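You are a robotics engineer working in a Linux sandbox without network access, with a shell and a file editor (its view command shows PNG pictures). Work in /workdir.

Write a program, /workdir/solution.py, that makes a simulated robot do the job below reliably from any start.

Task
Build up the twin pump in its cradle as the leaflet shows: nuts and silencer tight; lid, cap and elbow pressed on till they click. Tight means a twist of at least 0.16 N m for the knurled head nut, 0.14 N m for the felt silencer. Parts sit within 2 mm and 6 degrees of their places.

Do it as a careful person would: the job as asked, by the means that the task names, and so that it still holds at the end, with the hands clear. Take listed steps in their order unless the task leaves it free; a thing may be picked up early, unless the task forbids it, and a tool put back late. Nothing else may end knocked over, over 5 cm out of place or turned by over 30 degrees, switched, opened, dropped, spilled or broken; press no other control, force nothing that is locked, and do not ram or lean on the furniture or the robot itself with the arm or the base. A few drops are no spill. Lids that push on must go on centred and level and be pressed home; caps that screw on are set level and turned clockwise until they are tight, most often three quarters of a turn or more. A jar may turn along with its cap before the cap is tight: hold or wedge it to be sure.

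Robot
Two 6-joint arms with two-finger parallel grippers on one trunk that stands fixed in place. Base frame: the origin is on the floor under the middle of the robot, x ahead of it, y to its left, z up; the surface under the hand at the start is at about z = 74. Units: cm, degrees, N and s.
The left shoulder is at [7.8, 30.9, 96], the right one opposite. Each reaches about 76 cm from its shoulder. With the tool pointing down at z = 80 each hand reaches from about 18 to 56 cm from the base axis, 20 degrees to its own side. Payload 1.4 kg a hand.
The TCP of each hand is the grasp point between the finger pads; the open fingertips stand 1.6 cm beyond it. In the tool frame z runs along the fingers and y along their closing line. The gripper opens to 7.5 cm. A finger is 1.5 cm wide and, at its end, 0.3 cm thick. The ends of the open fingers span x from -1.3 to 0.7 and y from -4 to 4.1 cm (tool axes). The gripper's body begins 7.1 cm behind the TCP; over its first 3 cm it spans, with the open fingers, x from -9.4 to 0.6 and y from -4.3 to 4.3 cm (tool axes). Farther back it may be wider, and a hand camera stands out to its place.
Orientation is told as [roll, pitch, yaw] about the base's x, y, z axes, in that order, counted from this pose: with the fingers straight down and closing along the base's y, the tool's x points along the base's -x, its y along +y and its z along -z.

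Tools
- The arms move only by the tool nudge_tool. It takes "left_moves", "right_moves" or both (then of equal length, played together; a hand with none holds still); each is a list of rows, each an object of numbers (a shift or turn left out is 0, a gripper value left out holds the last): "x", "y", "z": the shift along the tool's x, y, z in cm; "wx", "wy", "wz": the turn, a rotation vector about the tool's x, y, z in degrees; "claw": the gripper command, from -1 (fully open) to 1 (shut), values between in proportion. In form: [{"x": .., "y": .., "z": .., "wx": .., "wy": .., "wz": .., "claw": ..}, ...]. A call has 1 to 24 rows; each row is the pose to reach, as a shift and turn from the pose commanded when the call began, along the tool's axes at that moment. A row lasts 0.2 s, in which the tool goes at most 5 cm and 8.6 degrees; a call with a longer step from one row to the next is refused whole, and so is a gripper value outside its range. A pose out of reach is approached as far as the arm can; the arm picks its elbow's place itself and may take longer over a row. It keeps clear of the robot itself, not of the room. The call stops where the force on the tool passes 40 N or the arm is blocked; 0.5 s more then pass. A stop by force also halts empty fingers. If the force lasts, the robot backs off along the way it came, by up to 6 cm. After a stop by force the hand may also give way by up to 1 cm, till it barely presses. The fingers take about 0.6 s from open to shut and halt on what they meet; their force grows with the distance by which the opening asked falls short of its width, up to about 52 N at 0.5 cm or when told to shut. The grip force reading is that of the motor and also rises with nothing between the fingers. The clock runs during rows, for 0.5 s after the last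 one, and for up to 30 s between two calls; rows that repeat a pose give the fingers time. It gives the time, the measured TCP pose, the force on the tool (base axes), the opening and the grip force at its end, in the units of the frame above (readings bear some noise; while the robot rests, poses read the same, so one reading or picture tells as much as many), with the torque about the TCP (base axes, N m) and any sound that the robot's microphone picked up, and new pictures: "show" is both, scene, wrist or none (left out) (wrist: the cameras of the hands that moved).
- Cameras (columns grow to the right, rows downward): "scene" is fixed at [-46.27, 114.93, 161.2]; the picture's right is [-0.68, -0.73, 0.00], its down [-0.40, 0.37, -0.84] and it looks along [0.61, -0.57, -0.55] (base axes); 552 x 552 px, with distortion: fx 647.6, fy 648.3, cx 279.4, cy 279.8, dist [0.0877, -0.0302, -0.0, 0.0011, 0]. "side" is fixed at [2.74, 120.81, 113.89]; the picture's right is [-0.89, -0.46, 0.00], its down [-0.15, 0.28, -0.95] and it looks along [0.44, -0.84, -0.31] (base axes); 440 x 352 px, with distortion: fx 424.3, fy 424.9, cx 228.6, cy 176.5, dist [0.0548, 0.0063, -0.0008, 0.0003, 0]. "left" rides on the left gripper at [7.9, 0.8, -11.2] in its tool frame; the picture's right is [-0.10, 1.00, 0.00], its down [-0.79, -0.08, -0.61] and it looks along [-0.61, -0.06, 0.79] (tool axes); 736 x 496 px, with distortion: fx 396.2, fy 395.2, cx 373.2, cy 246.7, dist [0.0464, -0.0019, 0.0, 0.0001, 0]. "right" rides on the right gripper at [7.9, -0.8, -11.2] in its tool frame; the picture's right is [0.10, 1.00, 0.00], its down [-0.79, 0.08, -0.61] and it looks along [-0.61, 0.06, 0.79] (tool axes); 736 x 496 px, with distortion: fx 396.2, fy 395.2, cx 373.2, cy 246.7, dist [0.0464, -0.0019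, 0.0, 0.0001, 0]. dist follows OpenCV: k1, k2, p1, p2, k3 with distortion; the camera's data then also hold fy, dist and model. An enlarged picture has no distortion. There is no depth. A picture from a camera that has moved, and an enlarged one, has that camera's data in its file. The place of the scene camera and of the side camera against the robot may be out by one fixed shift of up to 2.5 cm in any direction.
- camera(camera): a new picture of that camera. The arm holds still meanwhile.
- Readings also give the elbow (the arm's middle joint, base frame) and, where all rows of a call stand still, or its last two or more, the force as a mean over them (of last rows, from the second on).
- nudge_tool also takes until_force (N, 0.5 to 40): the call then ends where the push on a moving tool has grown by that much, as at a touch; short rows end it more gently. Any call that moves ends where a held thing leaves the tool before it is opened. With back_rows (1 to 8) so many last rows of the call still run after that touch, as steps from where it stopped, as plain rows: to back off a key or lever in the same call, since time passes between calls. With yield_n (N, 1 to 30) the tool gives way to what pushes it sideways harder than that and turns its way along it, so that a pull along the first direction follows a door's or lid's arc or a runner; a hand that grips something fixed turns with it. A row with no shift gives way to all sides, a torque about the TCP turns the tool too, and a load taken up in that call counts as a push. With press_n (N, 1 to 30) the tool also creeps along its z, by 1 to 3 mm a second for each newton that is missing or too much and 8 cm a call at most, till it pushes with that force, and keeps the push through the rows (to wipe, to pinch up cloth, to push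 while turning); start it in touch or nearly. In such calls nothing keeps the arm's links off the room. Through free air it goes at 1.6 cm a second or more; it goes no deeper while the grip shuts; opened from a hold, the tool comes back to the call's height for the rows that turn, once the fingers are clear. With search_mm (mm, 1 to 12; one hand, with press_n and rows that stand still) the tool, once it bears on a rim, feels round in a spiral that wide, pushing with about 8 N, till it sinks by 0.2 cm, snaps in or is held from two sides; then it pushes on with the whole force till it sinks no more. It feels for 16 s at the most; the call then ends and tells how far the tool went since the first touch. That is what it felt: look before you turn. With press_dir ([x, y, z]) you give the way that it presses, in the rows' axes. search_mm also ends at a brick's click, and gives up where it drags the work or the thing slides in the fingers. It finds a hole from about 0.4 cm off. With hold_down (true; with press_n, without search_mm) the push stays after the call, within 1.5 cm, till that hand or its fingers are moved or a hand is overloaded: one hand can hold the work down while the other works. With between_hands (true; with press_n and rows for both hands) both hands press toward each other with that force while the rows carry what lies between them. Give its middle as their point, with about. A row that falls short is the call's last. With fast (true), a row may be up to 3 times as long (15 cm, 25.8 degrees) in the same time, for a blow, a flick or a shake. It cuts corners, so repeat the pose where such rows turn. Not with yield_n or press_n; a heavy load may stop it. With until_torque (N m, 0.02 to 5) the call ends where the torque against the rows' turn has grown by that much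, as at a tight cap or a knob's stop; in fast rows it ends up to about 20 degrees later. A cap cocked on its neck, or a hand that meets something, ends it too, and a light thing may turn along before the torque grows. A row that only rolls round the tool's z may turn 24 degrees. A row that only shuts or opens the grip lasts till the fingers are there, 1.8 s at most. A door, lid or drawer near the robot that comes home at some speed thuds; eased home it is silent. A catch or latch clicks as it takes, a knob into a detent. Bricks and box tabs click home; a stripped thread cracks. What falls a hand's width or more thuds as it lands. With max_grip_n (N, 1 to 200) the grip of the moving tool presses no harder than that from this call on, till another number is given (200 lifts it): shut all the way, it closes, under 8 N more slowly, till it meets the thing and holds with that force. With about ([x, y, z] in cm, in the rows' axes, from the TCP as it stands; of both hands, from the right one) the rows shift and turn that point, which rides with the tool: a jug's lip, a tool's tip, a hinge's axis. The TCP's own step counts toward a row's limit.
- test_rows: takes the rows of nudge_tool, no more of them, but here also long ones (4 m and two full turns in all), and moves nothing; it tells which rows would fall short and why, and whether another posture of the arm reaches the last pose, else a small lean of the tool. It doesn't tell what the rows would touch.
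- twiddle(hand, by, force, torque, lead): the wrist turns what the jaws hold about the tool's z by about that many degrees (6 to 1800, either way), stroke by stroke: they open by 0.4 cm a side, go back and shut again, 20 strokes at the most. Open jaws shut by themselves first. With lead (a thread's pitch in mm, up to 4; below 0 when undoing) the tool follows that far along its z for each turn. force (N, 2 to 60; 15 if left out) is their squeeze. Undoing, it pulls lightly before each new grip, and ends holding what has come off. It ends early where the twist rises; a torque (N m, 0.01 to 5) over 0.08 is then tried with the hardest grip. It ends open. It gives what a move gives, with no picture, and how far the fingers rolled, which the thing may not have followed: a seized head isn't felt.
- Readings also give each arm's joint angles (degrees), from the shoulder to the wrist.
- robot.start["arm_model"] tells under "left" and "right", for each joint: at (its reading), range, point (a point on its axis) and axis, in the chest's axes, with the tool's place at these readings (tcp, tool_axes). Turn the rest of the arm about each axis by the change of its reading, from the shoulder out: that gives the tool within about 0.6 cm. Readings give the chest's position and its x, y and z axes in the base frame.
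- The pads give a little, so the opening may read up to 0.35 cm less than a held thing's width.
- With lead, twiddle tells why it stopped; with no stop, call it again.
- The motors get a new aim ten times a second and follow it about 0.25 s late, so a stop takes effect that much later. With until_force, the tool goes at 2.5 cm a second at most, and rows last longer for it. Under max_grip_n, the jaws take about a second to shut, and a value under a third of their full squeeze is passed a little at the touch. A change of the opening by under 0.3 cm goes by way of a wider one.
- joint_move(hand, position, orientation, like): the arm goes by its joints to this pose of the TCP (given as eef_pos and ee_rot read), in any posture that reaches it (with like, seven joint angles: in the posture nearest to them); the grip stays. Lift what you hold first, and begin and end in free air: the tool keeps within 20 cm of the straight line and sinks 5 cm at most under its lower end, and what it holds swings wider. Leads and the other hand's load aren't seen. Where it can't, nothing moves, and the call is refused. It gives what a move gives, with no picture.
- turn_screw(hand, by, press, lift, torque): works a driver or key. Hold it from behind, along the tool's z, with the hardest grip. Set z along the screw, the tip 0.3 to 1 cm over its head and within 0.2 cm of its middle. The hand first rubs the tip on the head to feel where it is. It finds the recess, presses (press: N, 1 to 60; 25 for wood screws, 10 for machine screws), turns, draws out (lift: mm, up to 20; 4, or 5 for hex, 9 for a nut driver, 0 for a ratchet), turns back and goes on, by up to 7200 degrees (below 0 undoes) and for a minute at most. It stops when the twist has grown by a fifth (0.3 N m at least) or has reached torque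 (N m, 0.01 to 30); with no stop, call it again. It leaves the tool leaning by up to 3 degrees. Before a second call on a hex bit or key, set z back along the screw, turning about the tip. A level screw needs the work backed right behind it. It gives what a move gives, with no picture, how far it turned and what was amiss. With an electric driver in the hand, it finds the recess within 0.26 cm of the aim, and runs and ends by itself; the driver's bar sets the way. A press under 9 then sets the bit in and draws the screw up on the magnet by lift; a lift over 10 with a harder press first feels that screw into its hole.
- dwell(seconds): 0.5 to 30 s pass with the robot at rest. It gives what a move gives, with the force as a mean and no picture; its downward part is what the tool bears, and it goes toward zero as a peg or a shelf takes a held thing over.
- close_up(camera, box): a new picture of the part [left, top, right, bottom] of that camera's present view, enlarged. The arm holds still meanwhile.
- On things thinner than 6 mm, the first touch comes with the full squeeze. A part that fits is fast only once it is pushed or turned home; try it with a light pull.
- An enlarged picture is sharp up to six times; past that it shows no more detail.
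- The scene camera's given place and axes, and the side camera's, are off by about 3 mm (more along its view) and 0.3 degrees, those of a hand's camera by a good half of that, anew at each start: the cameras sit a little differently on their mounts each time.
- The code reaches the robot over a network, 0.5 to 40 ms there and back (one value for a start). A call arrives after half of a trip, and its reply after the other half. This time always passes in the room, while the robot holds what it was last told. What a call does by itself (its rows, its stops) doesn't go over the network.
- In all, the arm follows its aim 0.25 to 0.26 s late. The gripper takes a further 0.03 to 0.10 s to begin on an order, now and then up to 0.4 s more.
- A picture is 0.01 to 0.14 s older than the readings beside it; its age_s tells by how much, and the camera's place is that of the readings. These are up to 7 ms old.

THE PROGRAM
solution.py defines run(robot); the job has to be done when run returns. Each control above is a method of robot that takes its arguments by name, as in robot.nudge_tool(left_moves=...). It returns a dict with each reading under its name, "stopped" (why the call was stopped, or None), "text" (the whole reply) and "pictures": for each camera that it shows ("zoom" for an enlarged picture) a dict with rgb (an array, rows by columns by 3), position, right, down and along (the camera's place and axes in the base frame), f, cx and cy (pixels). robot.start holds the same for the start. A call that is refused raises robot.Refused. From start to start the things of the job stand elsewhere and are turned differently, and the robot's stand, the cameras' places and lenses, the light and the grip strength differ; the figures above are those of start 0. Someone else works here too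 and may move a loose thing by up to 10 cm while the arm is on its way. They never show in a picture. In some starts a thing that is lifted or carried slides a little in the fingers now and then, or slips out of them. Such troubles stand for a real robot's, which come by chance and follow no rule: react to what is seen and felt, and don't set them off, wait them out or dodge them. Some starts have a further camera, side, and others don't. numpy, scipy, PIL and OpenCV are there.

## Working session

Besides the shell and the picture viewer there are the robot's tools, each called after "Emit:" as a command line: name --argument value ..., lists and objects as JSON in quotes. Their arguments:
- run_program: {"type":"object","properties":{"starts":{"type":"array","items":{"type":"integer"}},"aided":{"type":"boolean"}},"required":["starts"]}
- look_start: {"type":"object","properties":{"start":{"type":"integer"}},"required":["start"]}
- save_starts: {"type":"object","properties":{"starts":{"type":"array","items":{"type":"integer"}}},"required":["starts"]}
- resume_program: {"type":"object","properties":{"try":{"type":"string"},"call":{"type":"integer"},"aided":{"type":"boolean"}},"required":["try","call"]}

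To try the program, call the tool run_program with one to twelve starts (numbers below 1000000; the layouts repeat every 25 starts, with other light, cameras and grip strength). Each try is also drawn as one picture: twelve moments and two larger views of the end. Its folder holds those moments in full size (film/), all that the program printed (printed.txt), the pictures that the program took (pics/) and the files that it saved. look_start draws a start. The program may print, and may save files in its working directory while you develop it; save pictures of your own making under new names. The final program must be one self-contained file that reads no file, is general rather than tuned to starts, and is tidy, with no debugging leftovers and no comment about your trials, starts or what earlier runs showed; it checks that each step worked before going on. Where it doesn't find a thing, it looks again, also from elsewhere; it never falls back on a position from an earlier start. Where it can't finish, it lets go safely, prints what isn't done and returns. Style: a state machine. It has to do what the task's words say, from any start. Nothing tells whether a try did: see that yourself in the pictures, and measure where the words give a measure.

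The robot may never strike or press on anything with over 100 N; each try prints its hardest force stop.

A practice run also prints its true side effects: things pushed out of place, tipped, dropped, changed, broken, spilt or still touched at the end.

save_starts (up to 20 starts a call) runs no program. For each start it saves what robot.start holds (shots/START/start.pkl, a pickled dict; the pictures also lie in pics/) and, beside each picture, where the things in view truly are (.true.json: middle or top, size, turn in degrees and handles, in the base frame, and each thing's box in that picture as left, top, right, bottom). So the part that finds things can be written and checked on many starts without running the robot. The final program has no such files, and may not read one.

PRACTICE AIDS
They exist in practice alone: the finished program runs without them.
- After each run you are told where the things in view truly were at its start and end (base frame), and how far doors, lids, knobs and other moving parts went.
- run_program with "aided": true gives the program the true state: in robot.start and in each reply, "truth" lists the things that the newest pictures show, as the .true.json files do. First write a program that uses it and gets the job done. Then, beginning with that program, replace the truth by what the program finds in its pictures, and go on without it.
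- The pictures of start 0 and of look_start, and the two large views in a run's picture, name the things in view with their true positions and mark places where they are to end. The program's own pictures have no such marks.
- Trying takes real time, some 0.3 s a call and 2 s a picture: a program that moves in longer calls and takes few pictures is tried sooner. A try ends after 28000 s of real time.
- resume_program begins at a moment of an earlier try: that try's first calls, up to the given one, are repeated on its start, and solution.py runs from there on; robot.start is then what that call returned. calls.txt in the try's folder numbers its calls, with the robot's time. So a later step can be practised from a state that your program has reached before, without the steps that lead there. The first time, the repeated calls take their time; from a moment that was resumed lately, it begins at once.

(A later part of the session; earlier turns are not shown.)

```bash
cd /workdir; cat src/f_bench.py; cat solution.py; cat tools/ed.py tools/lg.sh
```

```text
# ---------------------------------------------------------------- what stands on the table

def upright_poses(places, yaws, z):
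    """Level poses at each of the places with each of the yaws."""
    poses = np.array([pose([0, 0, z], yaw=yaw) for yaw in yaws])[None].repeat(len(places), 0)
    poses[..., :2, 3] = np.asarray(places)[:, None, :2]
    return poses.reshape(-1, 4, 4)


class Bench:
    """What is known of the table: the pump with its fitted parts, the loose parts and the furniture."""

    NEAR_EDGE = 16.5
    BARE_PUMP = pump_shape()

    def __init__(self, gauge):
        self.gauge = gauge
        self.loose, self.fitted, self.fixtures = [], [], []
        self.leaflets = self.votes = None

    # -- the pump and the furniture

    def find_pump(self, view, camera):
        """Looks for the cradle anywhere on the table. Returns the fit of the pump, or None."""
        poses = inverse(camera) @ upright_poses(np.mgrid[25:70, -60:60].reshape(2, -1).T, [0], BED)
        match, shown = CRADLE_PAINT.match(view, poses)
        best = np.argmax(match * (shown > 0.6))
        fit = Fit(view, self.BARE_PUMP, poses[best], spread([1.5, 1.5, 1.0], [1.0, 1.0, 3.0])).run()
        return fit if match[best] > 0.55 and fit.score > 0.55 else None

    def place_pump(self, where):
        self.gauge.place_pump(pose([*where[:2, 3], BED], yaw=yaw_of(where)))
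        places = np.mgrid[16:32:1.0, -48:49:1.5].reshape(2, -1).T + where[:2, 3]
        self.leaflets = upright_poses(places, range(-12, 13, 3), TABLE)
        self.votes = np.zeros(len(self.leaflets))

    def note_leaflet(self, view, camera, cover):
        """Adds up, for each place where the leaflet may stand, how well its rim fits this picture."""
        hidden = self.mask(view, camera, Shape().add(cover, camera), 25.0)
        inward = unit(np.clip(LEAFLET_RIM, [0.6, -20, 2], [14.3, 20, 26]) - LEAFLET_RIM)
        poses = inverse(camera) @ self.leaflets
        for points, gain, loss in ((LEAFLET_RIM + 0.9 * inward, 1, 1), (LEAFLET_RIM - 1.1 * inward, -1, 0)):
            seen = points @ poses[:, :3, :3].transpose(0, 2, 1) + poses[:, None, :3, 3]
            pixels = view.project(seen)
            cells = pixels.clip(0, view.size - 1).astype(int)
            shown = view.holds(pixels) & (seen[..., 2] > 5) & ~hidden[cells[..., 1], cells[..., 0]]
            paper = view.colour("paper", pixels)
            self.votes += (shown * (gain * paper - loss * (1 - paper))).sum(1)

    def furniture(self):
        """The robot's trunk, the wall, the rails at the table's ends and the leaflet."""
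        shape = Shape().add(TRUNK)
        if self.leaflets is None:
            return shape
        x, y = self.gauge.pump[:2, 3]
        shape.prism(outline(4, 300, 0, (x + 49, y)), TABLE, 200)
        for end in (y - 66, y + 67):
            shape.prism(outline(80, 6, 0, (x + 12, end)), TABLE, TABLE + 5)
            shape.prism(outline(10, 8, 0, (x + 45, end)), TABLE, 200)
        likely = self.leaflets[self.votes >= self.votes.max() - 3]
        corners = LEAFLET.solids[0].corners
        return shape.solid(np.concatenate([carry(where, corners) for where in likely[::len(likely) // 40 + 1]]))

    def assembly(self, without=None):
        """The pump with the parts fitted so far, in its own frame."""
        shape = Shape().add(self.BARE_PUMP)
        for part in self.fitted:
            if part is not without:
                shape.add(part.kind.shape, part.pose)
        return shape

    def obstacles(self, without=None):
        shape = self.furniture()
        if self.leaflets is None:
            return shape.prism(outline(70, 200, 0, (55, 0)), TABLE, TABLE + 19)
        shape.add(self.assembly(without), self.gauge.pump, edges=False)
        for fixture, where in self.fixtures:
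            shape.add(fixture, where, edges=False)
        for part in self.loose:
            if part is not without:
                shape.add(part.kind.shape, part.pose, edges=False)
        return shape

    def blinds(self):
        """What may hide loose parts."""
        return self.furniture().add(self.assembly(), self.gauge.pump, edges=False)

    def floor(self, spacing):
        """A grid over the table top that is within reach, and which of its points are free of furniture."""
        x, y = self.gauge.pump[:2, 3]
        grid = np.stack(np.meshgrid(np.arange(self.NEAR_EDGE + 1, x + 42, spacing), np.arange(y - 60, y + 61, spacing),
                                    [TABLE], indexing="ij"), -1)[:, :, 0]
        reach = np.hypot(grid[..., 0] - 6, np.abs(grid[..., 1]) - 30)
        return grid, (reach < 79) & (np.abs(carry(inverse(self.gauge.pump), grid)[..., :2]) > [6.5, 11.3]).any(-1)

    # -- loose parts

    @staticmethod
    def mask(view, camera, blinds, depth=None):
        """The pixels at which something stands before the table."""
        columns, rows = np.meshgrid(*(np.arange(0, count, 4) + 1.5 for count in view.size))
        rays = view.rays(np.c_[columns.ravel(), rows.ravel()]) @ camera[:3, :3].T
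        if depth is None:
            depth = ((camera[2, 3] - TABLE - 0.1) / np.maximum(-rays[:, 2], 0.2))[:, None]
        hidden = blinds.hides(camera[:3, 3], camera[:3, 3] + rays * depth, 0.12).reshape(columns.shape)
        return cv2.dilate(hidden.astype(np.uint8), np.ones((2, 2))).repeat(4, 0).repeat(4, 1) > 0

    @staticmethod
    def well_seen(lens, camera, points, far=55.0):
        """Which of these points lie in the picture, near enough and steeply enough below the camera."""
        seen = carry(inverse(camera), points)
        distance = np.linalg.norm(seen, axis=-1)
        steep = camera[2, 3] - points[..., 2] > np.minimum(0.012 * distance, 0.55) * distance
        return (seen[..., 2] > 4) & lens.holds(lens.project(seen)) & (distance < far) & steep

    def candidates(self, view, camera, hidden, kind, rest):
        """Poses at which the colours of this kind show, the best first."""
        spacing = 0.3 if kind.radius < 3 else 0.45
        grid, free = self.floor(spacing)
        colour, probes, _ = kind.paint.groups[0]
        tops = grid + UP * (rest + probes[0, :, 2].mean())
        free &= self.well_seen(view, camera, tops)
        pixels = view.project(carry(inverse(camera), tops[free]))
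        cells = pixels.astype(int)
        coloured = np.zeros(free.shape, np.uint8)
        coloured[free] = (view.colour(colour, pixels) > 0.5) & ~hidden[cells[:, 1], cells[:, 0]]
        away = cv2.distanceTransform(1 - coloured, cv2.DIST_L2, 3) * spacing
        hollow = kind in (SLEEVE, GASKET)
        poses = upright_poses(grid[free & (away < (2.6 if hollow else 0.5))], range(0, kind.period or 1, 15), TABLE + rest)
        match, shown = kind.paint.match(view, inverse(camera) @ poses, hidden)
        match *= (shown > 0.65) * (0.9 + 0.1 * shown)
        order = np.argsort(-match)[:(match > 0.72).sum()]
        return poses[order]

    def scan(self, view, camera, cover, kinds):
        """Brings the list of loose parts up to date with a picture, looking for parts of these kinds."""
        hidden = self.mask(view, camera, self.blinds().add(cover, camera))
        eye, found, explained = camera[:3, 3], [], Shape()
        for part in self.loose:
            if part.kind not in kinds:
                explained.add(part.body(), part.pose, edges=False)
        for kind, rest in [(kind, rest) for kind in KINDS if kind in kinds for rest in kind.rests]:
            poses = self.candidates(view, camera, hidden, kind, rest)
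            for _ in range(6):
                rays = poses[:, :3, 3] + UP * kind.height - eye
                poses = poses[~explained.hides(eye, eye + rays * (TABLE - eye[2]) / rays[:, 2:], 0.2)]
                if not len(poses):
                    break
                for part in self.identify(view, camera, cover, hidden, Part(kind, poses[0], rest)):
                    found.append(part)
                    explained.add(part.body(), part.pose, edges=False)
                poses = poses[np.linalg.norm(poses[:, :2, 3] - poses[0, :2, 3], axis=1) > 0.6 * kind.radius + 0.6]
        for part in list(self.loose):
            if part not in found and self.should_show(view, camera, hidden, part):
                self.loose.remove(part)
        ranked = sorted(dict.fromkeys(found + self.loose), key=lambda part: -part.rank)
        self.loose = []
        for part in ranked:
            if all(norm((part.place - other.place)[:2]) > 0.55 * max(part.kind.radius, other.kind.radius) + 0.7
                   for other in self.loose):
                self.loose.append(part)

    def identify(self, view, camera, cover, hidden, part):
        """The part that truly lies near this supposed one, in a list; the list is empty if there is none."""
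        kind, distance = part.kind, norm(part.place - camera[:3, 3])
        worth = 1 / (1 + (distance / 70) ** 2)
        for known in self.loose:
            turned = abs(wrap(yaw_of(known.pose) - yaw_of(part.pose), kind.period)) if kind.period else 0
            if known.kind is kind and norm(known.place - part.place) < 1.0 and turned < 15 and known.rank > 0.8 * worth:
                return [known]
        doubt = spread([0.35, 0.35, 0.12], [0.5, 0.5, 8 if kind.period else 0.1])
        fit = Fit(view, kind.shape, inverse(camera) @ part.pose, doubt, cover).run(1, 400)
        match = kind.paint.match(view, fit.pose[None], hidden)[0][0]
        part.pose, part.rank = camera @ fit.pose, fit.score * match * worth
        return [part] if fit.score > 0.62 and match > 0.75 else []

    def should_show(self, view, camera, hidden, part):
        """Tells whether nothing keeps this part from showing in the picture, and yet its colours don't."""
        corners = carry(part.pose, part.kind.hull)
        others = Shape()
        for other in self.loose:
            if other is not part:
                others.add(other.kind.shape, other.pose, edges=False)
        if not self.well_seen(view, camera, corners, 45).all() or others.hides(camera[:3, 3], corners, 0.5).any():
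            return False
        near = upright_poses(part.place[:2] + np.mgrid[-1:1.1:0.25, -1:1.1:0.25].reshape(2, -1).T,
                             [yaw_of(part.pose)], part.place[2])
        match, shown = part.kind.paint.match(view, inverse(camera) @ near, hidden)
        return shown.min() > 0.95 and match.max() < 0.6

    def note_fixtures(self):
        """The pipe's holder and the gaskets' stands stay where these parts were first seen."""
        for part in self.loose:
            if part.fixture:
                self.fixtures = [(shape, where) for shape, where in self.fixtures if norm((where[:3, 3] - part.place)[:2]) > 4]
                self.fixtures.append((part.fixture, shifted(part.level, -part.rest * UP)))
import sys; sys.path[:0]=['/workdir/scratch','/workdir']
from dev import *
ST=int(os.getcwd().split('start')[-1])
def nut(robot):
    from nutx import look
    job=dev_run(robot,('020_start2',858),until=lambda j:True); h=job.fitter; seat=job.plan.target; kind=NUT
    spot=h.gauge.pump@seat; g,y0,y1=h.stroke_plan(kind,spot,job.bench.obstacles()); log('plan',g.tilt,y0,y1); z=h.over(seat); st(h,'start')
    h.swing(shifted(spot,z*UP),h.hold,h.yaw_at(spot,h.hold)-60,4.0,push=3.0)
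    slow=0
    for k in range(14):
        h.relax(); h.part=None; h.grip(g.wide); st(h,'open')
        h.swing(shifted(spot,(z+.3)*UP),g.hold,y0,8.0)
        z=look(h,job,kind,seat); spot=h.gauge.pump@seat; at=shifted(spot,z*UP)
        h.settle(g.tool(pose(at[:3,3],yaw=y0)),h.TIPS,0.12,0.1,1.5,4); h.grip(0.0); st(h,'shut')
        if z>0.03 and not slow:
            if not h.swing(at,g.hold,y1,8.0,push=3.0,until_torque=0.3): slow=1
        else:
            slow+=1
            for y in np.arange(y0-20,y1,-20): h.swing(at,g.hold,y,3.0,push=3.0)
            if slow>3: break
    h.relax(); h.grip(g.wide); h.swing(shifted(spot,(z+.3)*UP),g.hold,y0,8.0); look(h,job,kind,seat)
def tops(h,part,obst,tilts,inside):
    """upper pad on the top near the near edge"""
    k=part.kind; out=[]; own=Shape().add(k.shape,part.level)
    for tilt,sway,roll in itertools.product(tilts,(0,-15,15,-30,30),(90,-90)):
        hd=heading(part.place-h.chain.foot)
        for aim in (0,-30,30,-60,60):
            R=turn([0,0,hd])@leaning(sway,tilt)@turn([0,0,roll]); s=np.sign(R[2,1]); w=(k.rim-0.3)/np.sin(np.radians(tilt))-0.3
            d=-level_dir(hd+aim); P=part.level[:3,3]+d*(k.extent(d@part.level[:3,:3])-inside)+k.rim*UP
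            if -own.gaps((P-1.0*UP*0)[None]-[0,0,k.rim/2],0.0,1)[0]<0.7*inside: continue
            pt=np.array([0.2,s*w/2,1.47]); T=pose(P-R@pt,R)
            low=carry(T,[(x,-s*w/2,z) for x,z in((.6,1.5),(-.8,1.35),(0,1.45))]); low[:,2]=TABLE+k.rim/2
            gap=own.gaps(low,0.0,1).min()
            c=h.rate(T[None],w,obst,1.5,8.5,0.3)[0]
            if gap>0.15 and np.isfinite(c): out.append((c+abs(sway)*.01-min(gap,.4),T,w,pt,tilt,sway,roll,gap))
    return min(out,key=lambda o:o[0]) if out else None
def rims(h,part,obst,tilts,over,rolls):
    k=part.kind; out=[]; hd=heading(part.place-h.chain.foot); d=level_dir(hd)
    for tilt,sway,roll in itertools.product(tilts,(0,),rolls):
        R=turn([0,0,hd])@leaning(sway,tilt)@turn([0,0,roll]); C=tip_corners(R,0.0); low=C[np.argsort(C[:,2])[:2]].mean(0)
        P=part.level[:3,3]+d*(k.extent(d@part.level[:3,:3])+over)+k.rim*UP; T=pose(P-low,R)
        c=h.rate(T[None],0.3,obst,1.5,8.5,0.3)[0]
        if np.isfinite(c): out.append((c+.02*tilt,T,0.0,low@R,tilt,sway,roll,0))
    return min(out,key=lambda o:o[0]) if out else None
def rake(job,part,find,push,length=5):
    h=min(job.hands,key=lambda h:norm(part.place-h.chain.foot)); job.use(h); o=find(h,part,job.bench.obstacles(part))
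    log('RAKE',part.kind.name,'r %.1f'%norm((part.place-h.chain.foot)[:2]),o and o[4:],push)
    if o is None: return
    _,T,w,pt=o[:4]; g=Grasp(inverse(T)@part.level,w,0,0); p0=part.pose.copy()
    h.travel(h.joints_for(withdrawn(T,1.5,8.5)),max(w,0.05)); h.see_part(part,0.6)
    h.slide(withdrawn(g.tool(part.level),1.5,2.0),1.5); ok=h.see_part(part,0.25); p0=part.pose.copy()
    T=g.tool(part.pose); h.settle(shifted(T,0.6*UP),pt,0.15,0.25,2.5,6); tag=lambda t:log(t,carry(h.tool,pt)-carry(T,pt),h.joints[2],h.aim-h.joints,h.force)
    tag('over'); h.bear(-0.5*push*UP,pt); tag('half'); h.bear(-push*UP,pt); tag('full'); h.picture()
    shift=-length*level_dir(heading(part.place-h.chain.foot)); s0=h.tool
    for f in (0.3,0.6,1.0): h.follow(h.line(h.tool,shifted(s0,f*shift)),0.6,push=push); tag('pull'); h.picture()
    h.relax(); h.leave(1.5,8.5)
    for f in (0.8,0.4,0):
        part.pose=shifted(p0,f*shift)
        if h.see_part(part,1.0): break
    else: log('lost'); job.bench.loose.remove(part); job.search([part.kind],part.place); part=min([p for p in job.bench.loose if p.kind is part.kind],key=lambda p:norm(p.place-p0[:3,3]))
    log('MOVED',part.place-p0[:3,3],wrap(yaw_of(part.pose)-yaw_of(p0)))
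def run(robot):
    if ST==2: return nut(robot)
    job=dev_run(robot,until=lambda j:j.state=='choose')
    far=lambda k:max([p for p in job.bench.loose if p.kind is k],key=lambda p:min(norm(p.place-h.chain.foot) for h in job.hands))
    top=lambda tilts,ins:(lambda h,p,o:tops(h,p,o,tilts,ins)); rim=lambda tilts,over,rolls:(lambda h,p,o:rims(h,p,o,tilts,over,rolls))
    todo={3:[(BLACK_HEAD,top((45,50,55,60),.7),5),(BLACK_HEAD,top((40,45),.9),3),(PLATE,rim((45,50),.8,(0,90,-90)),3)],
          6:[(BLACK_HEAD,top((45,50,55,60),.6),7),(BLACK_HEAD,top((40,45,50),.9),10),(PLATE,rim((50,55,60),.8,(90,-90)),3)],
          13:[(BLACK_HEAD,rim((55,),1.5,(90,-90)),3),(BLACK_HEAD,rim((45,),1.0,(90,-90)),3),(BLACK_HEAD,top((45,50),.8),5)],
          17:[(NUT,rim((55,60),.6,(90,-90)),2),(NUT,rim((40,45),.6,(0,)),2),(PLATE,rim((45,),.7,(0,)),3)]}[ST]
    for k,find,push in todo:
        try: rake(job,far(k),find,push)
        except Trouble as e: log('TROUBLE',e)
import re
def sub(f,a,b):
    s=open(f).read(); assert s.count(a)==1,(f,a[:60],s.count(a)); open(f,'w').write(s.replace(a,b))
#!/bin/bash
# short view of a run's log: lg.sh RUN [from [to]]
R=$(ls -d /workdir/runs/$1* | head -1); cat $R/printed.txt
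awk -v a=${2:-0} -v b=${3:-99999} '$1>=a && $1<=b' $R/log.txt | grep -vE "settle True|   grip|   fit (cap|lid|slee|valve|reed|gask|black|silv|nut|elb|sil|pipe)[a-z ]* (0\.[89]|1\.0)|fit pump 0\.[89]|CHOOSE|RELEASE|CHECK" | sed -E 's/ +/ /g; s/cpu [0-9]+//; s/^ ?([0-9]+) [0-9.]+ /\1 /; s/\[ /[/g' | cut -c1-260
```

```bash
cd /workdir; cat src/b_vision.py
```

```text
# ---------------------------------------------------------------- shapes and their fit to pictures

def outline(length, width, radius=0.0, centre=(0, 0), corners=6):
    """Counter-clockwise corner points of a rounded rectangle."""
    points = []
    for quarter, (sx, sy) in enumerate(((1, 1), (-1, 1), (-1, -1), (1, -1))):
        for angle in np.linspace(0, np.pi / 2, corners if radius else 1) + quarter * np.pi / 2:
            points.append([sx * (length / 2 - radius) + radius * np.cos(angle),
                           sy * (width / 2 - radius) + radius * np.sin(angle)])
    return np.array(points) + centre


def circle(radius, centre=(0, 0), corners=48):
    angles = np.arange(corners) * 2 * np.pi / corners
    return radius * np.c_[np.cos(angles), np.sin(angles)] + centre


def at_height(points, z):
    return np.c_[points, np.full(len(points), float(z))]


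class Solid:
    """A convex body."""

    def __init__(self, planes, corners):
        self.planes, self.corners = planes, corners
        self.low, self.high = corners.min(0), corners.max(0)
        self.centre = (self.low + self.high) / 2
        self.radius = np.linalg.norm(corners - self.centre, axis=1).max()


class Shape:
    """Edges that show in a picture, and convex solids that hide edges."""

    def __init__(self, spacing=0.25, contrast=1.0):
        self.spacing, self.contrast = spacing, contrast
        self.points, self.tangents = np.zeros((0, 3)), np.zeros((0, 3))
        self.posts, self.solids = [], []

    def line(self, corners, closed=False):
        corners = np.array(corners, float)
        if closed:
            corners = np.r_[corners, corners[:1]]
        run = np.r_[0, np.cumsum(np.linalg.norm(np.diff(corners, axis=0), axis=1))]
        count = max(int(run[-1] / self.spacing + 0.37), 14 if closed else 2)
        marks = (np.arange(count) + 0.5) * run[-1] / count

        def along(s):
            return np.stack([np.interp(s, run, c) for c in corners.T], 1)
        self.points = np.r_[self.points, along(marks)]
        self.tangents = np.r_[self.tangents, unit(along(marks + 0.02) - along(marks - 0.02))]
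        return self

    def loop(self, points, z):
        return self.line(at_height(points, z), closed=True)

    def ring(self, radius, z, centre=(0, 0)):
        return self.loop(circle(radius, centre), z)

    def post(self, radius, start, end):
        """A round bar, of which the two flanks show."""
        self.posts.append((radius, np.array(start, float), np.array(end, float)))
        return self

    def solid(self, corners):
        corners = np.array(corners, float)
        self.solids.append(Solid(np.unique(ConvexHull(corners).equations.round(4), axis=0), corners))
        return self

    def prism(self, points, low, high):
        return self.solid(np.r_[at_height(points, low), at_height(points, high)])

    def block(self, points, low, high):
        return self.prism(points, low, high).loop(points, low).loop(points, high)

    def column(self, radius, low, high, centre=(0, 0)):
        self.post(radius, (*centre, low), (*centre, high))
        return self.prism(circle(radius, centre, 20), low, high)

    def add(self, other, where=np.eye(4), edges=True):
        rotation, shift = where[:3, :3], where[:3, 3]
        if edges:
            self.points = np.r_[self.points, carry(where, other.points)]
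            self.tangents = np.r_[self.tangents, other.tangents @ rotation.T]
            self.posts += [(r, carry(where, a), carry(where, b)) for r, a, b in other.posts]
        for solid in other.solids:
            normals = solid.planes[:, :3] @ rotation.T
            self.solids.append(Solid(np.c_[normals, solid.planes[:, 3] - normals @ shift], carry(where, solid.corners)))
        return self

    def hides(self, eye, points, grow=-0.03):
        """Tells for each point whether a solid lies between it and the eye."""
        hidden = np.zeros(len(points), bool)
        rays = points - eye
        directions = unit(rays)
        for solid in self.solids:
            planes, offset = solid.planes, solid.centre - eye
            near = np.flatnonzero(~hidden & (offset @ offset - (directions @ offset) ** 2 < (solid.radius + 0.3) ** 2))
            if not len(near):
                continue
            rate = rays[near] @ planes[:, :3].T
            rate[np.abs(rate) < 1e-9] = 1e-9
            cross = (grow - planes[:, :3] @ eye - planes[:, 3]) / rate
            enter = np.where(rate < 0, cross, 0).max(1)
            leave = np.where(rate > 0, cross, 1).min(1)
            hidden[near] = np.maximum(enter, 0) < np.minimum(leave, 1)
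        return hidden

    def edges(self, eye):
        """Points and tangents of all edges as seen from the eye, hidden ones included."""
        points, tangents = [self.points], [self.tangents]
        for radius, start, end in self.posts:
            axis = unit(end - start)
            toward = eye - start - axis * ((eye - start) @ axis)
            ratio = min(radius / max(norm(toward), 1e-6), 1.0)
            toward = unit(toward)
            count = max(int(norm(end - start) / self.spacing + 0.37), 2)
            spine = start + np.outer((np.arange(count) + 0.5) / count, end - start)
            for side in (-1, 1):
                points.append(spine + radius * (ratio * toward + side * np.sqrt(1 - ratio ** 2) * np.cross(axis, toward)))
                tangents.append(np.tile(axis, (count, 1)))
        return np.concatenate(points), np.concatenate(tangents)

    def gaps(self, centres, radii, enough):
        """How far each ball is from the solids, at least; gaps wider than `enough` are not told apart."""
        flat = centres.reshape(-1, 3)
        radii = np.broadcast_to(radii, centres.shape[:-1]).ravel()
        gaps = np.full(len(flat), float(enough))
        low, high = flat.T - radii - enough, flat.T + radii + enough
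        lowest, highest = low.min(1), high.max(1)
        for solid in self.solids:
            if (lowest > solid.high).any() or (highest < solid.low).any():
                continue
            near = np.flatnonzero((low[2] < solid.high[2]) & (low[1] < solid.high[1]) & (high[1] > solid.low[1]))
            near = near[(low[0, near] < solid.high[0]) & (high[0, near] > solid.low[0])]
            outside = (flat[near] @ solid.planes[:, :3].T + solid.planes[:, 3]).max(1)
            beyond = np.maximum(np.maximum(solid.low - flat[near], flat[near] - solid.high), 0)
            outside = np.where(outside > 0, np.maximum(outside, np.linalg.norm(beyond, axis=1)), outside)
            gaps[near] = np.minimum(gaps[near], outside - radii[near])
        return gaps.reshape(centres.shape[:-1])


class View:
    """One picture with its lens."""

    BINS = 8

    def __init__(self, picture):
        self.rgb = np.ascontiguousarray(picture["rgb"], np.uint8)
        self.size = np.array(self.rgb.shape[1::-1])
        self.focal = np.array([picture["f"], picture.get("fy", picture["f"])], float)
        self.centre = np.array([picture["cx"], picture["cy"]], float)
        self.dist = np.array(picture.get("dist", np.zeros(5)), float)
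        self.stated = pose(picture["position"], Rotation.from_matrix(
            np.c_[picture["right"], picture["down"], picture["along"]]).as_matrix())
        self._slopes = self._distances = self._colours = None

    def project(self, points):
        depth = np.maximum(points[..., 2], 0.5)
        x, y = points[..., 0] / depth, points[..., 1] / depth
        if self.dist.any():
            k1, k2, p1, p2, _ = self.dist
            r2 = np.minimum(x * x + y * y, 3.0)
            gain = 1 + r2 * (k1 + k2 * r2) + 2 * (p2 * x + p1 * y)
            x, y = x * gain + p2 * r2, y * gain + p1 * r2
        return np.stack([x * self.focal[0] + self.centre[0], y * self.focal[1] + self.centre[1]], -1)

    def rays(self, pixels):
        flat = (np.asarray(pixels, float).reshape(-1, 1, 2) - self.centre) / self.focal
        flat = cv2.undistortPoints(flat, np.eye(3), self.dist)[:, 0]
        return np.c_[flat, np.ones(len(flat))]

    def holds(self, pixels, border=3):
        x, y = pixels[..., 0], pixels[..., 1]
        return (x > border) & (y > border) & (x < self.size[0] - 1 - border) & (y < self.size[1] - 1 - border)

    def colours(self):
        """For each colour name, how well each pixel fits it, from 0 to 1."""
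        if self._colours is None:
            red, green, blue = cv2.split(cv2.GaussianBlur(self.rgb.astype(np.float32), (0, 0), 0.9))
            light = (red + green + blue) / 3 + 6
            greenness = np.minimum((green - red) / 0.42, (green - blue) / 0.2) / light
            mat = greenness > 0.55
            level = light / (np.median(light[mat]) if mat.mean() > 0.03 else 75.0)
            warmth, redness = (np.minimum(red, green) - blue) / light, (red - green) / light

            def over(value, low, high):
                return np.clip((value - low) / (high - low), 0, 1)
            maps = {"mat": over(greenness, 0.35, 0.65) * over(level, 0.25, 0.45),
                    "red": over(redness, 0.35, 0.7) * over(warmth, 0.4, 0.25),
                    "copper": over(redness, 0.2, 0.4) * over(warmth, 0.15, 0.3),
                    "yellow": over(warmth, 0.15, 0.4) * over(redness, 0.6, 0.4) * over(redness, -0.15, -0.03),
                    "blue": over((blue - np.maximum(red, green)) / light, 0.12, 0.35)}
            maps["plain"] = 1 - np.max(list(maps.values()), 0)
            maps["dark"] = np.maximum(maps["plain"] * over(level, 1.3, 0.9), over(level, 0.7, 0.5))
            maps["light"] = maps["plain"] * over(level, 0.9, 1.3)
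            maps["paper"] = over(level, 1.1, 1.5) * over((red - blue) / light, -0.12, -0.04)
            self._colours = maps
        return self._colours

    def colour(self, name, pixels):
        """How well these pixels fit a colour, or miss it if its name begins with "not"."""
        cells = np.rint(pixels.clip(0, self.size - 1)).astype(int)
        values = self.colours()[name.split()[-1]][cells[..., 1], cells[..., 0]]
        return 1 - values if name.startswith("not") else values

    def slopes(self):
        """Colour gradients along the columns and the rows, scaled so that 1 is a faint edge."""
        if self._slopes is None:
            light = cv2.GaussianBlur(np.sqrt(self.rgb.astype(np.float32) + 12), (0, 0), 0.9)
            mixed = cv2.transform(light, np.array([[.58, .58, .58], [1.2, -1.2, 0], [.6, .6, -1.2]], np.float32))
            gx, gy = (cv2.Sobel(mixed, cv2.CV_32F, *order, scale=0.125) for order in ((1, 0), (0, 1)))
            grain = np.median(np.linalg.norm(gx[::4, ::4], axis=2))
            scale = 1 / max(0.045, 2.5 * grain)
            self._slopes = gx * scale, gy * scale
        return self._slopes

    def distances(self):
        """For each edge direction, the distance to the nearest edge of that direction, at half size."""
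        if self._distances is None:
            gx, gy = self.slopes()
            xx, yy, xy = (gx * gx).sum(2), (gy * gy).sum(2), (gx * gy).sum(2)
            angle = 0.5 * np.arctan2(2 * xy, xx - yy)
            strength = np.sqrt(np.hypot(2 * xy, xx - yy)) * 100
            found = cv2.Canny(*((strength * f(angle)).clip(-3e4, 3e4).astype(np.int16) for f in (np.cos, np.sin)),
                              110, 200, L2gradient=True)
            rows, columns = np.nonzero(found)
            bins = angle[rows, columns] * self.BINS / np.pi
            maps = []
            for k in range(self.BINS):
                free = np.ones((self.size[::-1] + 1) // 2, np.uint8)
                alike = np.abs(wrap(bins - k, self.BINS)) < 0.9
                free[rows[alike] // 2, columns[alike] // 2] = 0
                maps.append(np.minimum(cv2.distanceTransform(free, cv2.DIST_L2, 3) * 2, 255).astype(np.uint8))
            self._distances = np.array(maps)
        return self._distances

    def peaks(self, pixels, normals, reach, contrast=1.0, count=4):
        """The nearest strong edges along each normal: their offsets and their weights."""
        offsets = np.arange(-reach, reach + 1, dtype=np.float32)
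        grid = (pixels[:, None] + offsets[None, :, None] * normals[:, None]).astype(np.float32)
        tangent = (normals[:, None, ::-1] * [1.5, -1.5]).astype(np.float32)
        gx, gy = (sum(cv2.remap(g, grid + k * tangent, None, cv2.INTER_LINEAR) for k in (-1, 0, 1)) / 3
                  for g in self.slopes())
        nx, ny = normals[:, 0, None, None], normals[:, 1, None, None]
        power = np.sqrt(((gx * nx + gy * ny) ** 2).sum(2))
        aside = np.sqrt(((gy * nx - gx * ny) ** 2).sum(2))
        left, middle, right = power[:, :-2], power[:, 1:-1], power[:, 2:]
        clean = np.maximum(middle - 1.6 * aside[:, 1:-1], 0)
        weight = ((middle > left) & (middle >= right)) * clean ** 2 / (clean ** 2 + 1.5 * contrast ** 2)
        weight *= 0.6 + 0.4 * middle / (middle.max(1, keepdims=True) + 1e-6)
        place = offsets[1:-1] + 0.5 * (right - left) / np.maximum(2 * middle - left - right, 1e-6)
        best = np.argsort(-weight * np.exp(-(offsets[1:-1] / reach) ** 2), axis=1)[:, :count]
        return np.take_along_axis(place.clip(-reach, reach), best, 1), np.take_along_axis(weight, best, 1)


class Fit:
    """The pose of a shape in a camera's frame, from the edges in one picture.

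    `guess` is the expected pose and `doubt` its covariance, as a step in the shape's frame.
    `cover` holds solids, in the camera's frame, that may hide the shape.
    """

    def __init__(self, view, shape, guess, doubt, cover=None):
        self.view, self.shape, self.cover = view, shape, cover
        self.guess, self.doubt = guess, doubt
        self.pose, self.info = guess, np.zeros((6, 6))
        self.score, self.count, self.rank = 0.0, 0, -9.0
        self.measured = np.zeros(6)

    def visible(self, where):
        eye = inverse(where)[:3, 3]
        points, tangents = self.shape.edges(eye)
        seen = carry(where, points)
        keep = np.flatnonzero((seen[:, 2] > 2) & self.view.holds(self.view.project(seen)))
        keep = keep[~self.shape.hides(eye, points[keep])]
        if self.cover is not None:
            keep = keep[~self.cover.hides(np.zeros(3), seen[keep], 0.06)]
        return points[keep], tangents[keep]

    def linearise(self, where, points, tangents):
        """Pixels of the edge points, their normals, and how the pixels move with a step."""
        seen = carry(where, points)
        pixels = self.view.project(seen)
        by_shift = np.stack([(self.view.project(seen + 0.01 * axis) - pixels) / 0.01 for axis in where[:3, :3].T], 2)
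        by_turn = np.radians(np.cross(points[:, None], by_shift))
        normals = unit(np.einsum("nij,nj->ni", by_shift, tangents))[:, ::-1] * [1, -1]
        return pixels, normals, np.concatenate([by_shift, by_turn], 2)

    def search(self, keep=3, tries=1500):
        """Scatters poses over the doubt and returns those that lie best on the picture's edges."""
        points, tangents = self.visible(self.guess)
        if len(points) < 12:
            return []
        random = np.random.default_rng(0)
        some = random.permutation(len(points))[:160]
        points, tangents = points[some], tangents[some]
        _, normals, moves = self.linearise(self.guess, points, tangents)
        root = np.linalg.cholesky(self.doubt)
        _, gains, axes = np.linalg.svd((moves @ root).reshape(-1, 6) / np.sqrt(len(points)), full_matrices=False)
        maps = self.view.distances()
        bins = np.rint(np.arctan2(normals[:, 1], normals[:, 0]) * View.BINS / np.pi).astype(int) % View.BINS
        draws = np.r_[np.zeros((1, 6)), random.normal(size=(tries, 6)) * 1.2]
        blur = max(gains[0] * 0.5, 4.0)
        while True:
            steps = draws @ axes @ root.T
            moved = points @ Rotation.from_rotvec(steps[:, 3:], degrees=True).as_matrix().transpose(0, 2, 1)
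            pixels = self.view.project(carry(self.guess, moved + steps[:, None, :3]))
            cell = (pixels.clip(0, self.view.size - 1) / 2).astype(int)
            miss = np.where(self.view.holds(pixels), maps[bins, cell[..., 1], cell[..., 0]] / blur, 0.8)
            cost = np.minimum(miss, 1).mean(1) + 0.003 * (draws ** 2).sum(1)
            order = np.argsort(cost)
            if blur <= 4.0:
                break
            blur = max(blur * 0.55, 4.0)
            parents = draws[order[:40]]
            jitter = random.normal(size=(tries // 2, 6)) * np.minimum(0.6 * blur / gains, 0.5)
            draws = np.r_[parents, parents[np.arange(tries // 2) % 40] + jitter]
        chosen = []
        for k in order[:200]:
            if len(chosen) < keep and all(norm((draws[k] - draws[j]) * gains) > 5 for j in chosen):
                chosen.append(k)
        return [self.guess @ step(steps[k]) for k in chosen]

    def refine(self, where, blurs=(4.0, 2.2, 1.2)):
        """Pulls the edges onto the picture from this pose, and keeps the result if it is the best so far."""
        stiffness = np.linalg.inv(self.doubt)
        points, tangents = self.visible(where)
        for blur in blurs:
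            if blur == blurs[-1]:
                points, tangents = self.visible(where)
            if len(points) < 12:
                return self
            pixels, normals, moves = self.linearise(where, points, tangents)
            rows = np.einsum("ni,nij->nj", normals, moves)
            places, weights = self.view.peaks(pixels, normals, int(3 * blur + 3), self.shape.contrast)
            offset, change = step_of(inverse(self.guess) @ where), np.zeros(6)
            for _ in range(6):
                miss = places - (rows @ change)[:, None]
                match = weights * np.exp(-0.5 * (miss / blur) ** 2)
                share = match / (match.sum(1, keepdims=True) + 0.15)
                scale = min(1.0, 60 / len(points)) / blur ** 2
                info = scale * rows.T @ (rows * share.sum(1)[:, None])
                pull = scale * rows.T @ (share * places).sum(1)
                change = np.linalg.solve(info + stiffness, pull - stiffness @ offset)
            where = where @ step(change)
        score = float(np.minimum(match.max(1) / 0.6, 1).mean())
        total = offset + change
        rank = score * len(points) / (len(points) + 15) - 0.003 * total @ stiffness @ total
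        if rank > self.rank:
            self.pose, self.info, self.score, self.count, self.rank = where, info, score, len(points), rank
            self.measured = pull + info @ offset
        return self

    def run(self, keep=3, tries=1500):
        self.refine(self.guess)
        for start in self.search(keep, tries) if keep else ():
            self.refine(start)
        return self.temper() if self.count else self

    def temper(self):
        """Allows for small errors of the shape's own measures, which tell most on its distance."""
        eye = inverse(self.pose)[:3, 3]
        points = self.visible(self.pose)[0]
        if len(points):
            size = max(np.sqrt(points.var(0).sum()), 0.5)
            ray = np.r_[eye - points.mean(0), 0, 0, 0] * 0.01 / size
            damping = np.linalg.inv(np.eye(6) + self.info @ (np.outer(ray, ray) + spread(0.005, 0.3 / size)))
            self.info, self.measured = damping @ self.info, damping @ self.measured
            self.pose = self.guess @ step(self.left @ self.measured)
        return self

    @property
    def left(self):
        """The covariance of the fitted pose."""
        return np.linalg.inv(self.info + np.linalg.inv(self.doubt))

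    @property
    def offset(self):
        return step_of(inverse(self.guess) @ self.pose)




class Paint:
    """The colours of a thing: groups of points in its frame, each with the colour that should show there.

    A group may hold several sets of points; each of its points then needs the colour in one set only.
    """

    def __init__(self, *groups):
        self.groups = [(name, np.array(sets, float), enough) for name, enough, *sets in groups]

    def match(self, view, poses, hidden=None):
        """For poses in the camera's frame: how well the worst group fits, and the share of points in view."""
        worst, shown = np.ones(len(poses)), np.ones(len(poses))
        for name, sets, enough in self.groups:
            alive = np.flatnonzero(worst > 0.3)
            points = sets @ poses[alive, None, :3, :3].transpose(0, 1, 3, 2) + poses[alive, None, None, :3, 3]
            pixels = view.project(points)
            seen = view.holds(pixels) & (points[..., 2] > 3)
            if hidden is not None:
                cells = pixels.clip(0, view.size - 1).astype(int)
                seen &= ~hidden[cells[..., 1], cells[..., 0]]
            values, seen = view.colour(name, pixels).max(1), seen.all(1)
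            mean = (values * seen).sum(1) / np.maximum(seen.sum(1), 1)
            worst[alive] = np.minimum(worst[alive], np.minimum(mean / enough, 1) * (0.85 + 0.15 * mean))
            shown[alive] = np.minimum(shown[alive], seen.mean(1))
        return worst, shown
```

```bash
cd /workdir; cat scratch/stiff.py; cat scratch/nutx.py; grep -E "RAKE|over|half|full|pull|MOVED" runs/023_start6/log.txt | cut -c1-200
```

```text
from load import *
import re
X=[];Y=[]
for R in glob.glob('runs/023_*'):
    txt=open(R+'/texts.txt').read(); side='right' if R.endswith('17') else 'left'; ch=Chain(side)
    for l in open(R+'/log.txt'):
        m=re.match(r' *(\d+) +[\d.]+ (over|half|full|pull) \[.*?\] [\d.]+ \[(.*?)\]',l)
        if not m: continue
        b=txt.split('#%s '%m.group(1))[1].split('\n#')[0]; g=lambda k:np.array(json.loads(re.search(side+k+r': (\[.*?\])',b).group(1)))
        q=g('_joint angles')[[0,1,3,4,5,6]]; J=ch.rates(q,ch.tool(q)[:3,3]); Jm=np.r_[J[:3]*np.degrees(1)/100,J[3:]]
        tau=-Jm.T@np.r_[g('_wrist_force'),g('_ft_torque')]; lag=np.array(m.group(3).split(),float); X.append(lag);Y.append(tau)
        if R.endswith('t6'): print(m.group(2),lag,tau,g('_wrist_force'),g('_ft_torque'))
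X=np.array(X);Y=np.array(Y)
for j in range(6): p=np.polyfit(X[:,j],Y[:,j],1); print(j,np.degrees(p[0]),p[1],np.std(Y[:,j]-np.polyval(p,X[:,j])))
from dev import *
def yaws_free(h,job,grasp,spot):
    yaws=np.arange(-180,181,10)+heading(spot[:3,3]-h.chain.foot)
    tools=np.array([grasp.tool(pose(spot[:3,3],yaw=y)) for y in yaws])
    ok=np.isfinite(h.rate(tools,grasp.wide,job.bench.obstacles(),20,1.0,0.05))
    return yaws[ok]
def st(h,tag):
    r=h.reply; T=inverse(h.gauge.pump)@h.tool
    lag=h.aim-h.joints-h.sag; J=h.rates(h.TIPS); Jm=np.r_[J[:3]*np.degrees(1)/100,J[3:]]
    W=np.linalg.solve(Jm.T,lag*h.STIFFNESS)
    log(tag,(T@[0,0,1.5,1])[:3],'yaw %.1f'%(yaw_of(T@pose(rotation=DOWNWARD))),'lag',lag,'W',W[[0,1,2,5]],'tq %.2f'%r[h.side+'_ft_torque'][2],'F',h.force,'w %.2f'%h.width,r[h.side+'_finger_force'],(r['stopped'] or '')[:60],r['text'].partition('heard:')[2][:20].split('\n')[0])
def arc(h,grasp,spot,y0,y1,z):
    return h.joints_for(np.array([shifted(grasp.tool(pose(spot[:3,3],yaw=y)),z*UP) for y in np.linspace(y0,y1,int(abs(y1-y0)/3)+2)[1:]]))
def cur(h): return yaw_of(h.tool@pose(rotation=DOWNWARD))
def look(h,job,kind,seat):
    view=h.zoom(carry(h.gauge.pump@seat,kind.hull*2.5),50.0); h.see_pump(view,Part(kind,seat))
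    cover=h.cover().add(job.bench.assembly(),inverse(h.camera)@h.gauge.pump)
    fit,_=h.sight(view,kind.shape,h.gauge.pump@seat,spread([.08,.08,.4],[1.5,1.5,.1]),cover,True)
    p=inverse(h.gauge.pump)@h.camera@fit.pose; log('NUT AT',p[:3,3],tilt_of(p),fit.score); return p[2,3]-seat[2,3]
  47  113.0 RAKE black head r 73.6 (45, 0, 90, np.float64(0.9349621345393331)) 7
  53  129.0 over [ 0.08 -0.1   0.71] 50.87 [ 0.21  0.99 -0.79 -0.3  -0.41 -0.1 ] [-13.7  -5.    3.7]
  54  129.9 half [-0.05 -0.25 -0.01] 50.70 [ 0.05  1.31  0.56  0.98 -0.74  0.34] [-7.8 -2.5  3.3]
  55  130.9 full [ 0.3  -0.21 -0.24] 49.45 [-0.05  2.57  2.69  2.68 -1.8   0.49] [-9.9 -2.6  8.2]
  57  132.6 pull [-0.27 -0.33 -0.17] 58.73 [ 0.31  1.47  2.03  5.99 -1.09  1.67] [7.7 3.8 2.2]
  59  134.4 pull [-1.58 -1.01 -0.26] 66.76 [ 0.45  1.31  1.9   7.28 -1.06  1.54] [12.1  5.7  0.3]
  61  136.2 pull [-3.24 -1.88 -0.24] 75.94 [ 0.5   0.97  1.77  7.06 -0.48  1.34] [9.6 4.8 0.4]
  65  138.9 MOVED [-0.1  -0.02  0.01] 0.07
  65  138.9 RAKE black head r 73.2 (45, 0, 90, np.float64(0.6900407322864766)) 10
  72  150.7 over [-0.14 -0.02  0.51] 49.07 [-0.25  0.68  0.04  0.29 -0.41 -0.41] [-6.9 -3.   0.2]
  73  151.6 half [-0.24 -0.16 -0.13] 49.07 [-0.1   1.9   1.19  1.34 -1.06  0.61] [-5.2 -2.2  4.7]
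  74  152.6 full [ 0.16 -0.11 -0.38] 49.60 [ 0.    4.28  2.18  5.38 -2.06  1.43] [0.1 0.5 9.5]
  76  154.4 pull [-0.3  -0.33 -0.33] 59.25 [ 0.2   2.48  2.84  7.81 -1.9   1.85] [5.9 2.9 3.9]
  78  156.1 pull [-1.54 -0.94 -0.43] 67.41 [ 0.35  2.1   2.51 10.03 -1.81  1.59] [13.7  6.9  0.1]
  80  158.1 pull [-3.27 -1.81 -0.47] 75.99 [ 0.39  1.63  2.91  9.89 -1.31  1.78] [6.8 4.7 0.9]
  84  160.8 MOVED [-0.09 -0.2   0.  ] -0.02
  84  160.8 RAKE valve plate r 65.2 (50, 0, 90, 0) 3
  89  167.2 over [0.07 0.07 0.7 ] 47.05 [ 0.27  0.52  0.42 -0.81 -0.51 -0.37] [11.6  2.2 -0.9]
  90  168.2 half [-0.05 -0.09  0.49] 46.97 [ 0.02  0.68  0.09  0.07 -0.41  0.12] [-10.3  -1.6   3.8]
  91  169.1 full [-0.25  0.04 -0.05] 46.67 [ 0.14  1.    0.76  0.61 -0.47  0.32] [ 6.7  1.1 -0.6]
  93  171.0 pull [-1.35 -0.18 -0.02] 56.70 [0.09 0.2  0.88 2.22 0.02 0.66] [16.1  2.4 -3. ]
  95  172.5 pull [-2.75 -0.54 -0.12] 64.49 [ 0.18 -0.16  1.3   2.2  -0.22  0.8 ] [ 7.5  1.8 -0.9]
  97  174.3 pull [-4.62 -0.85  0.01] 74.43 [ 0.32 -0.13  0.68  3.53 -0.47  0.59] [ 9.   2.8 -1.7]
 101  177.0 MOVED [-1.23 -0.21 -0.  ] 0.59
```

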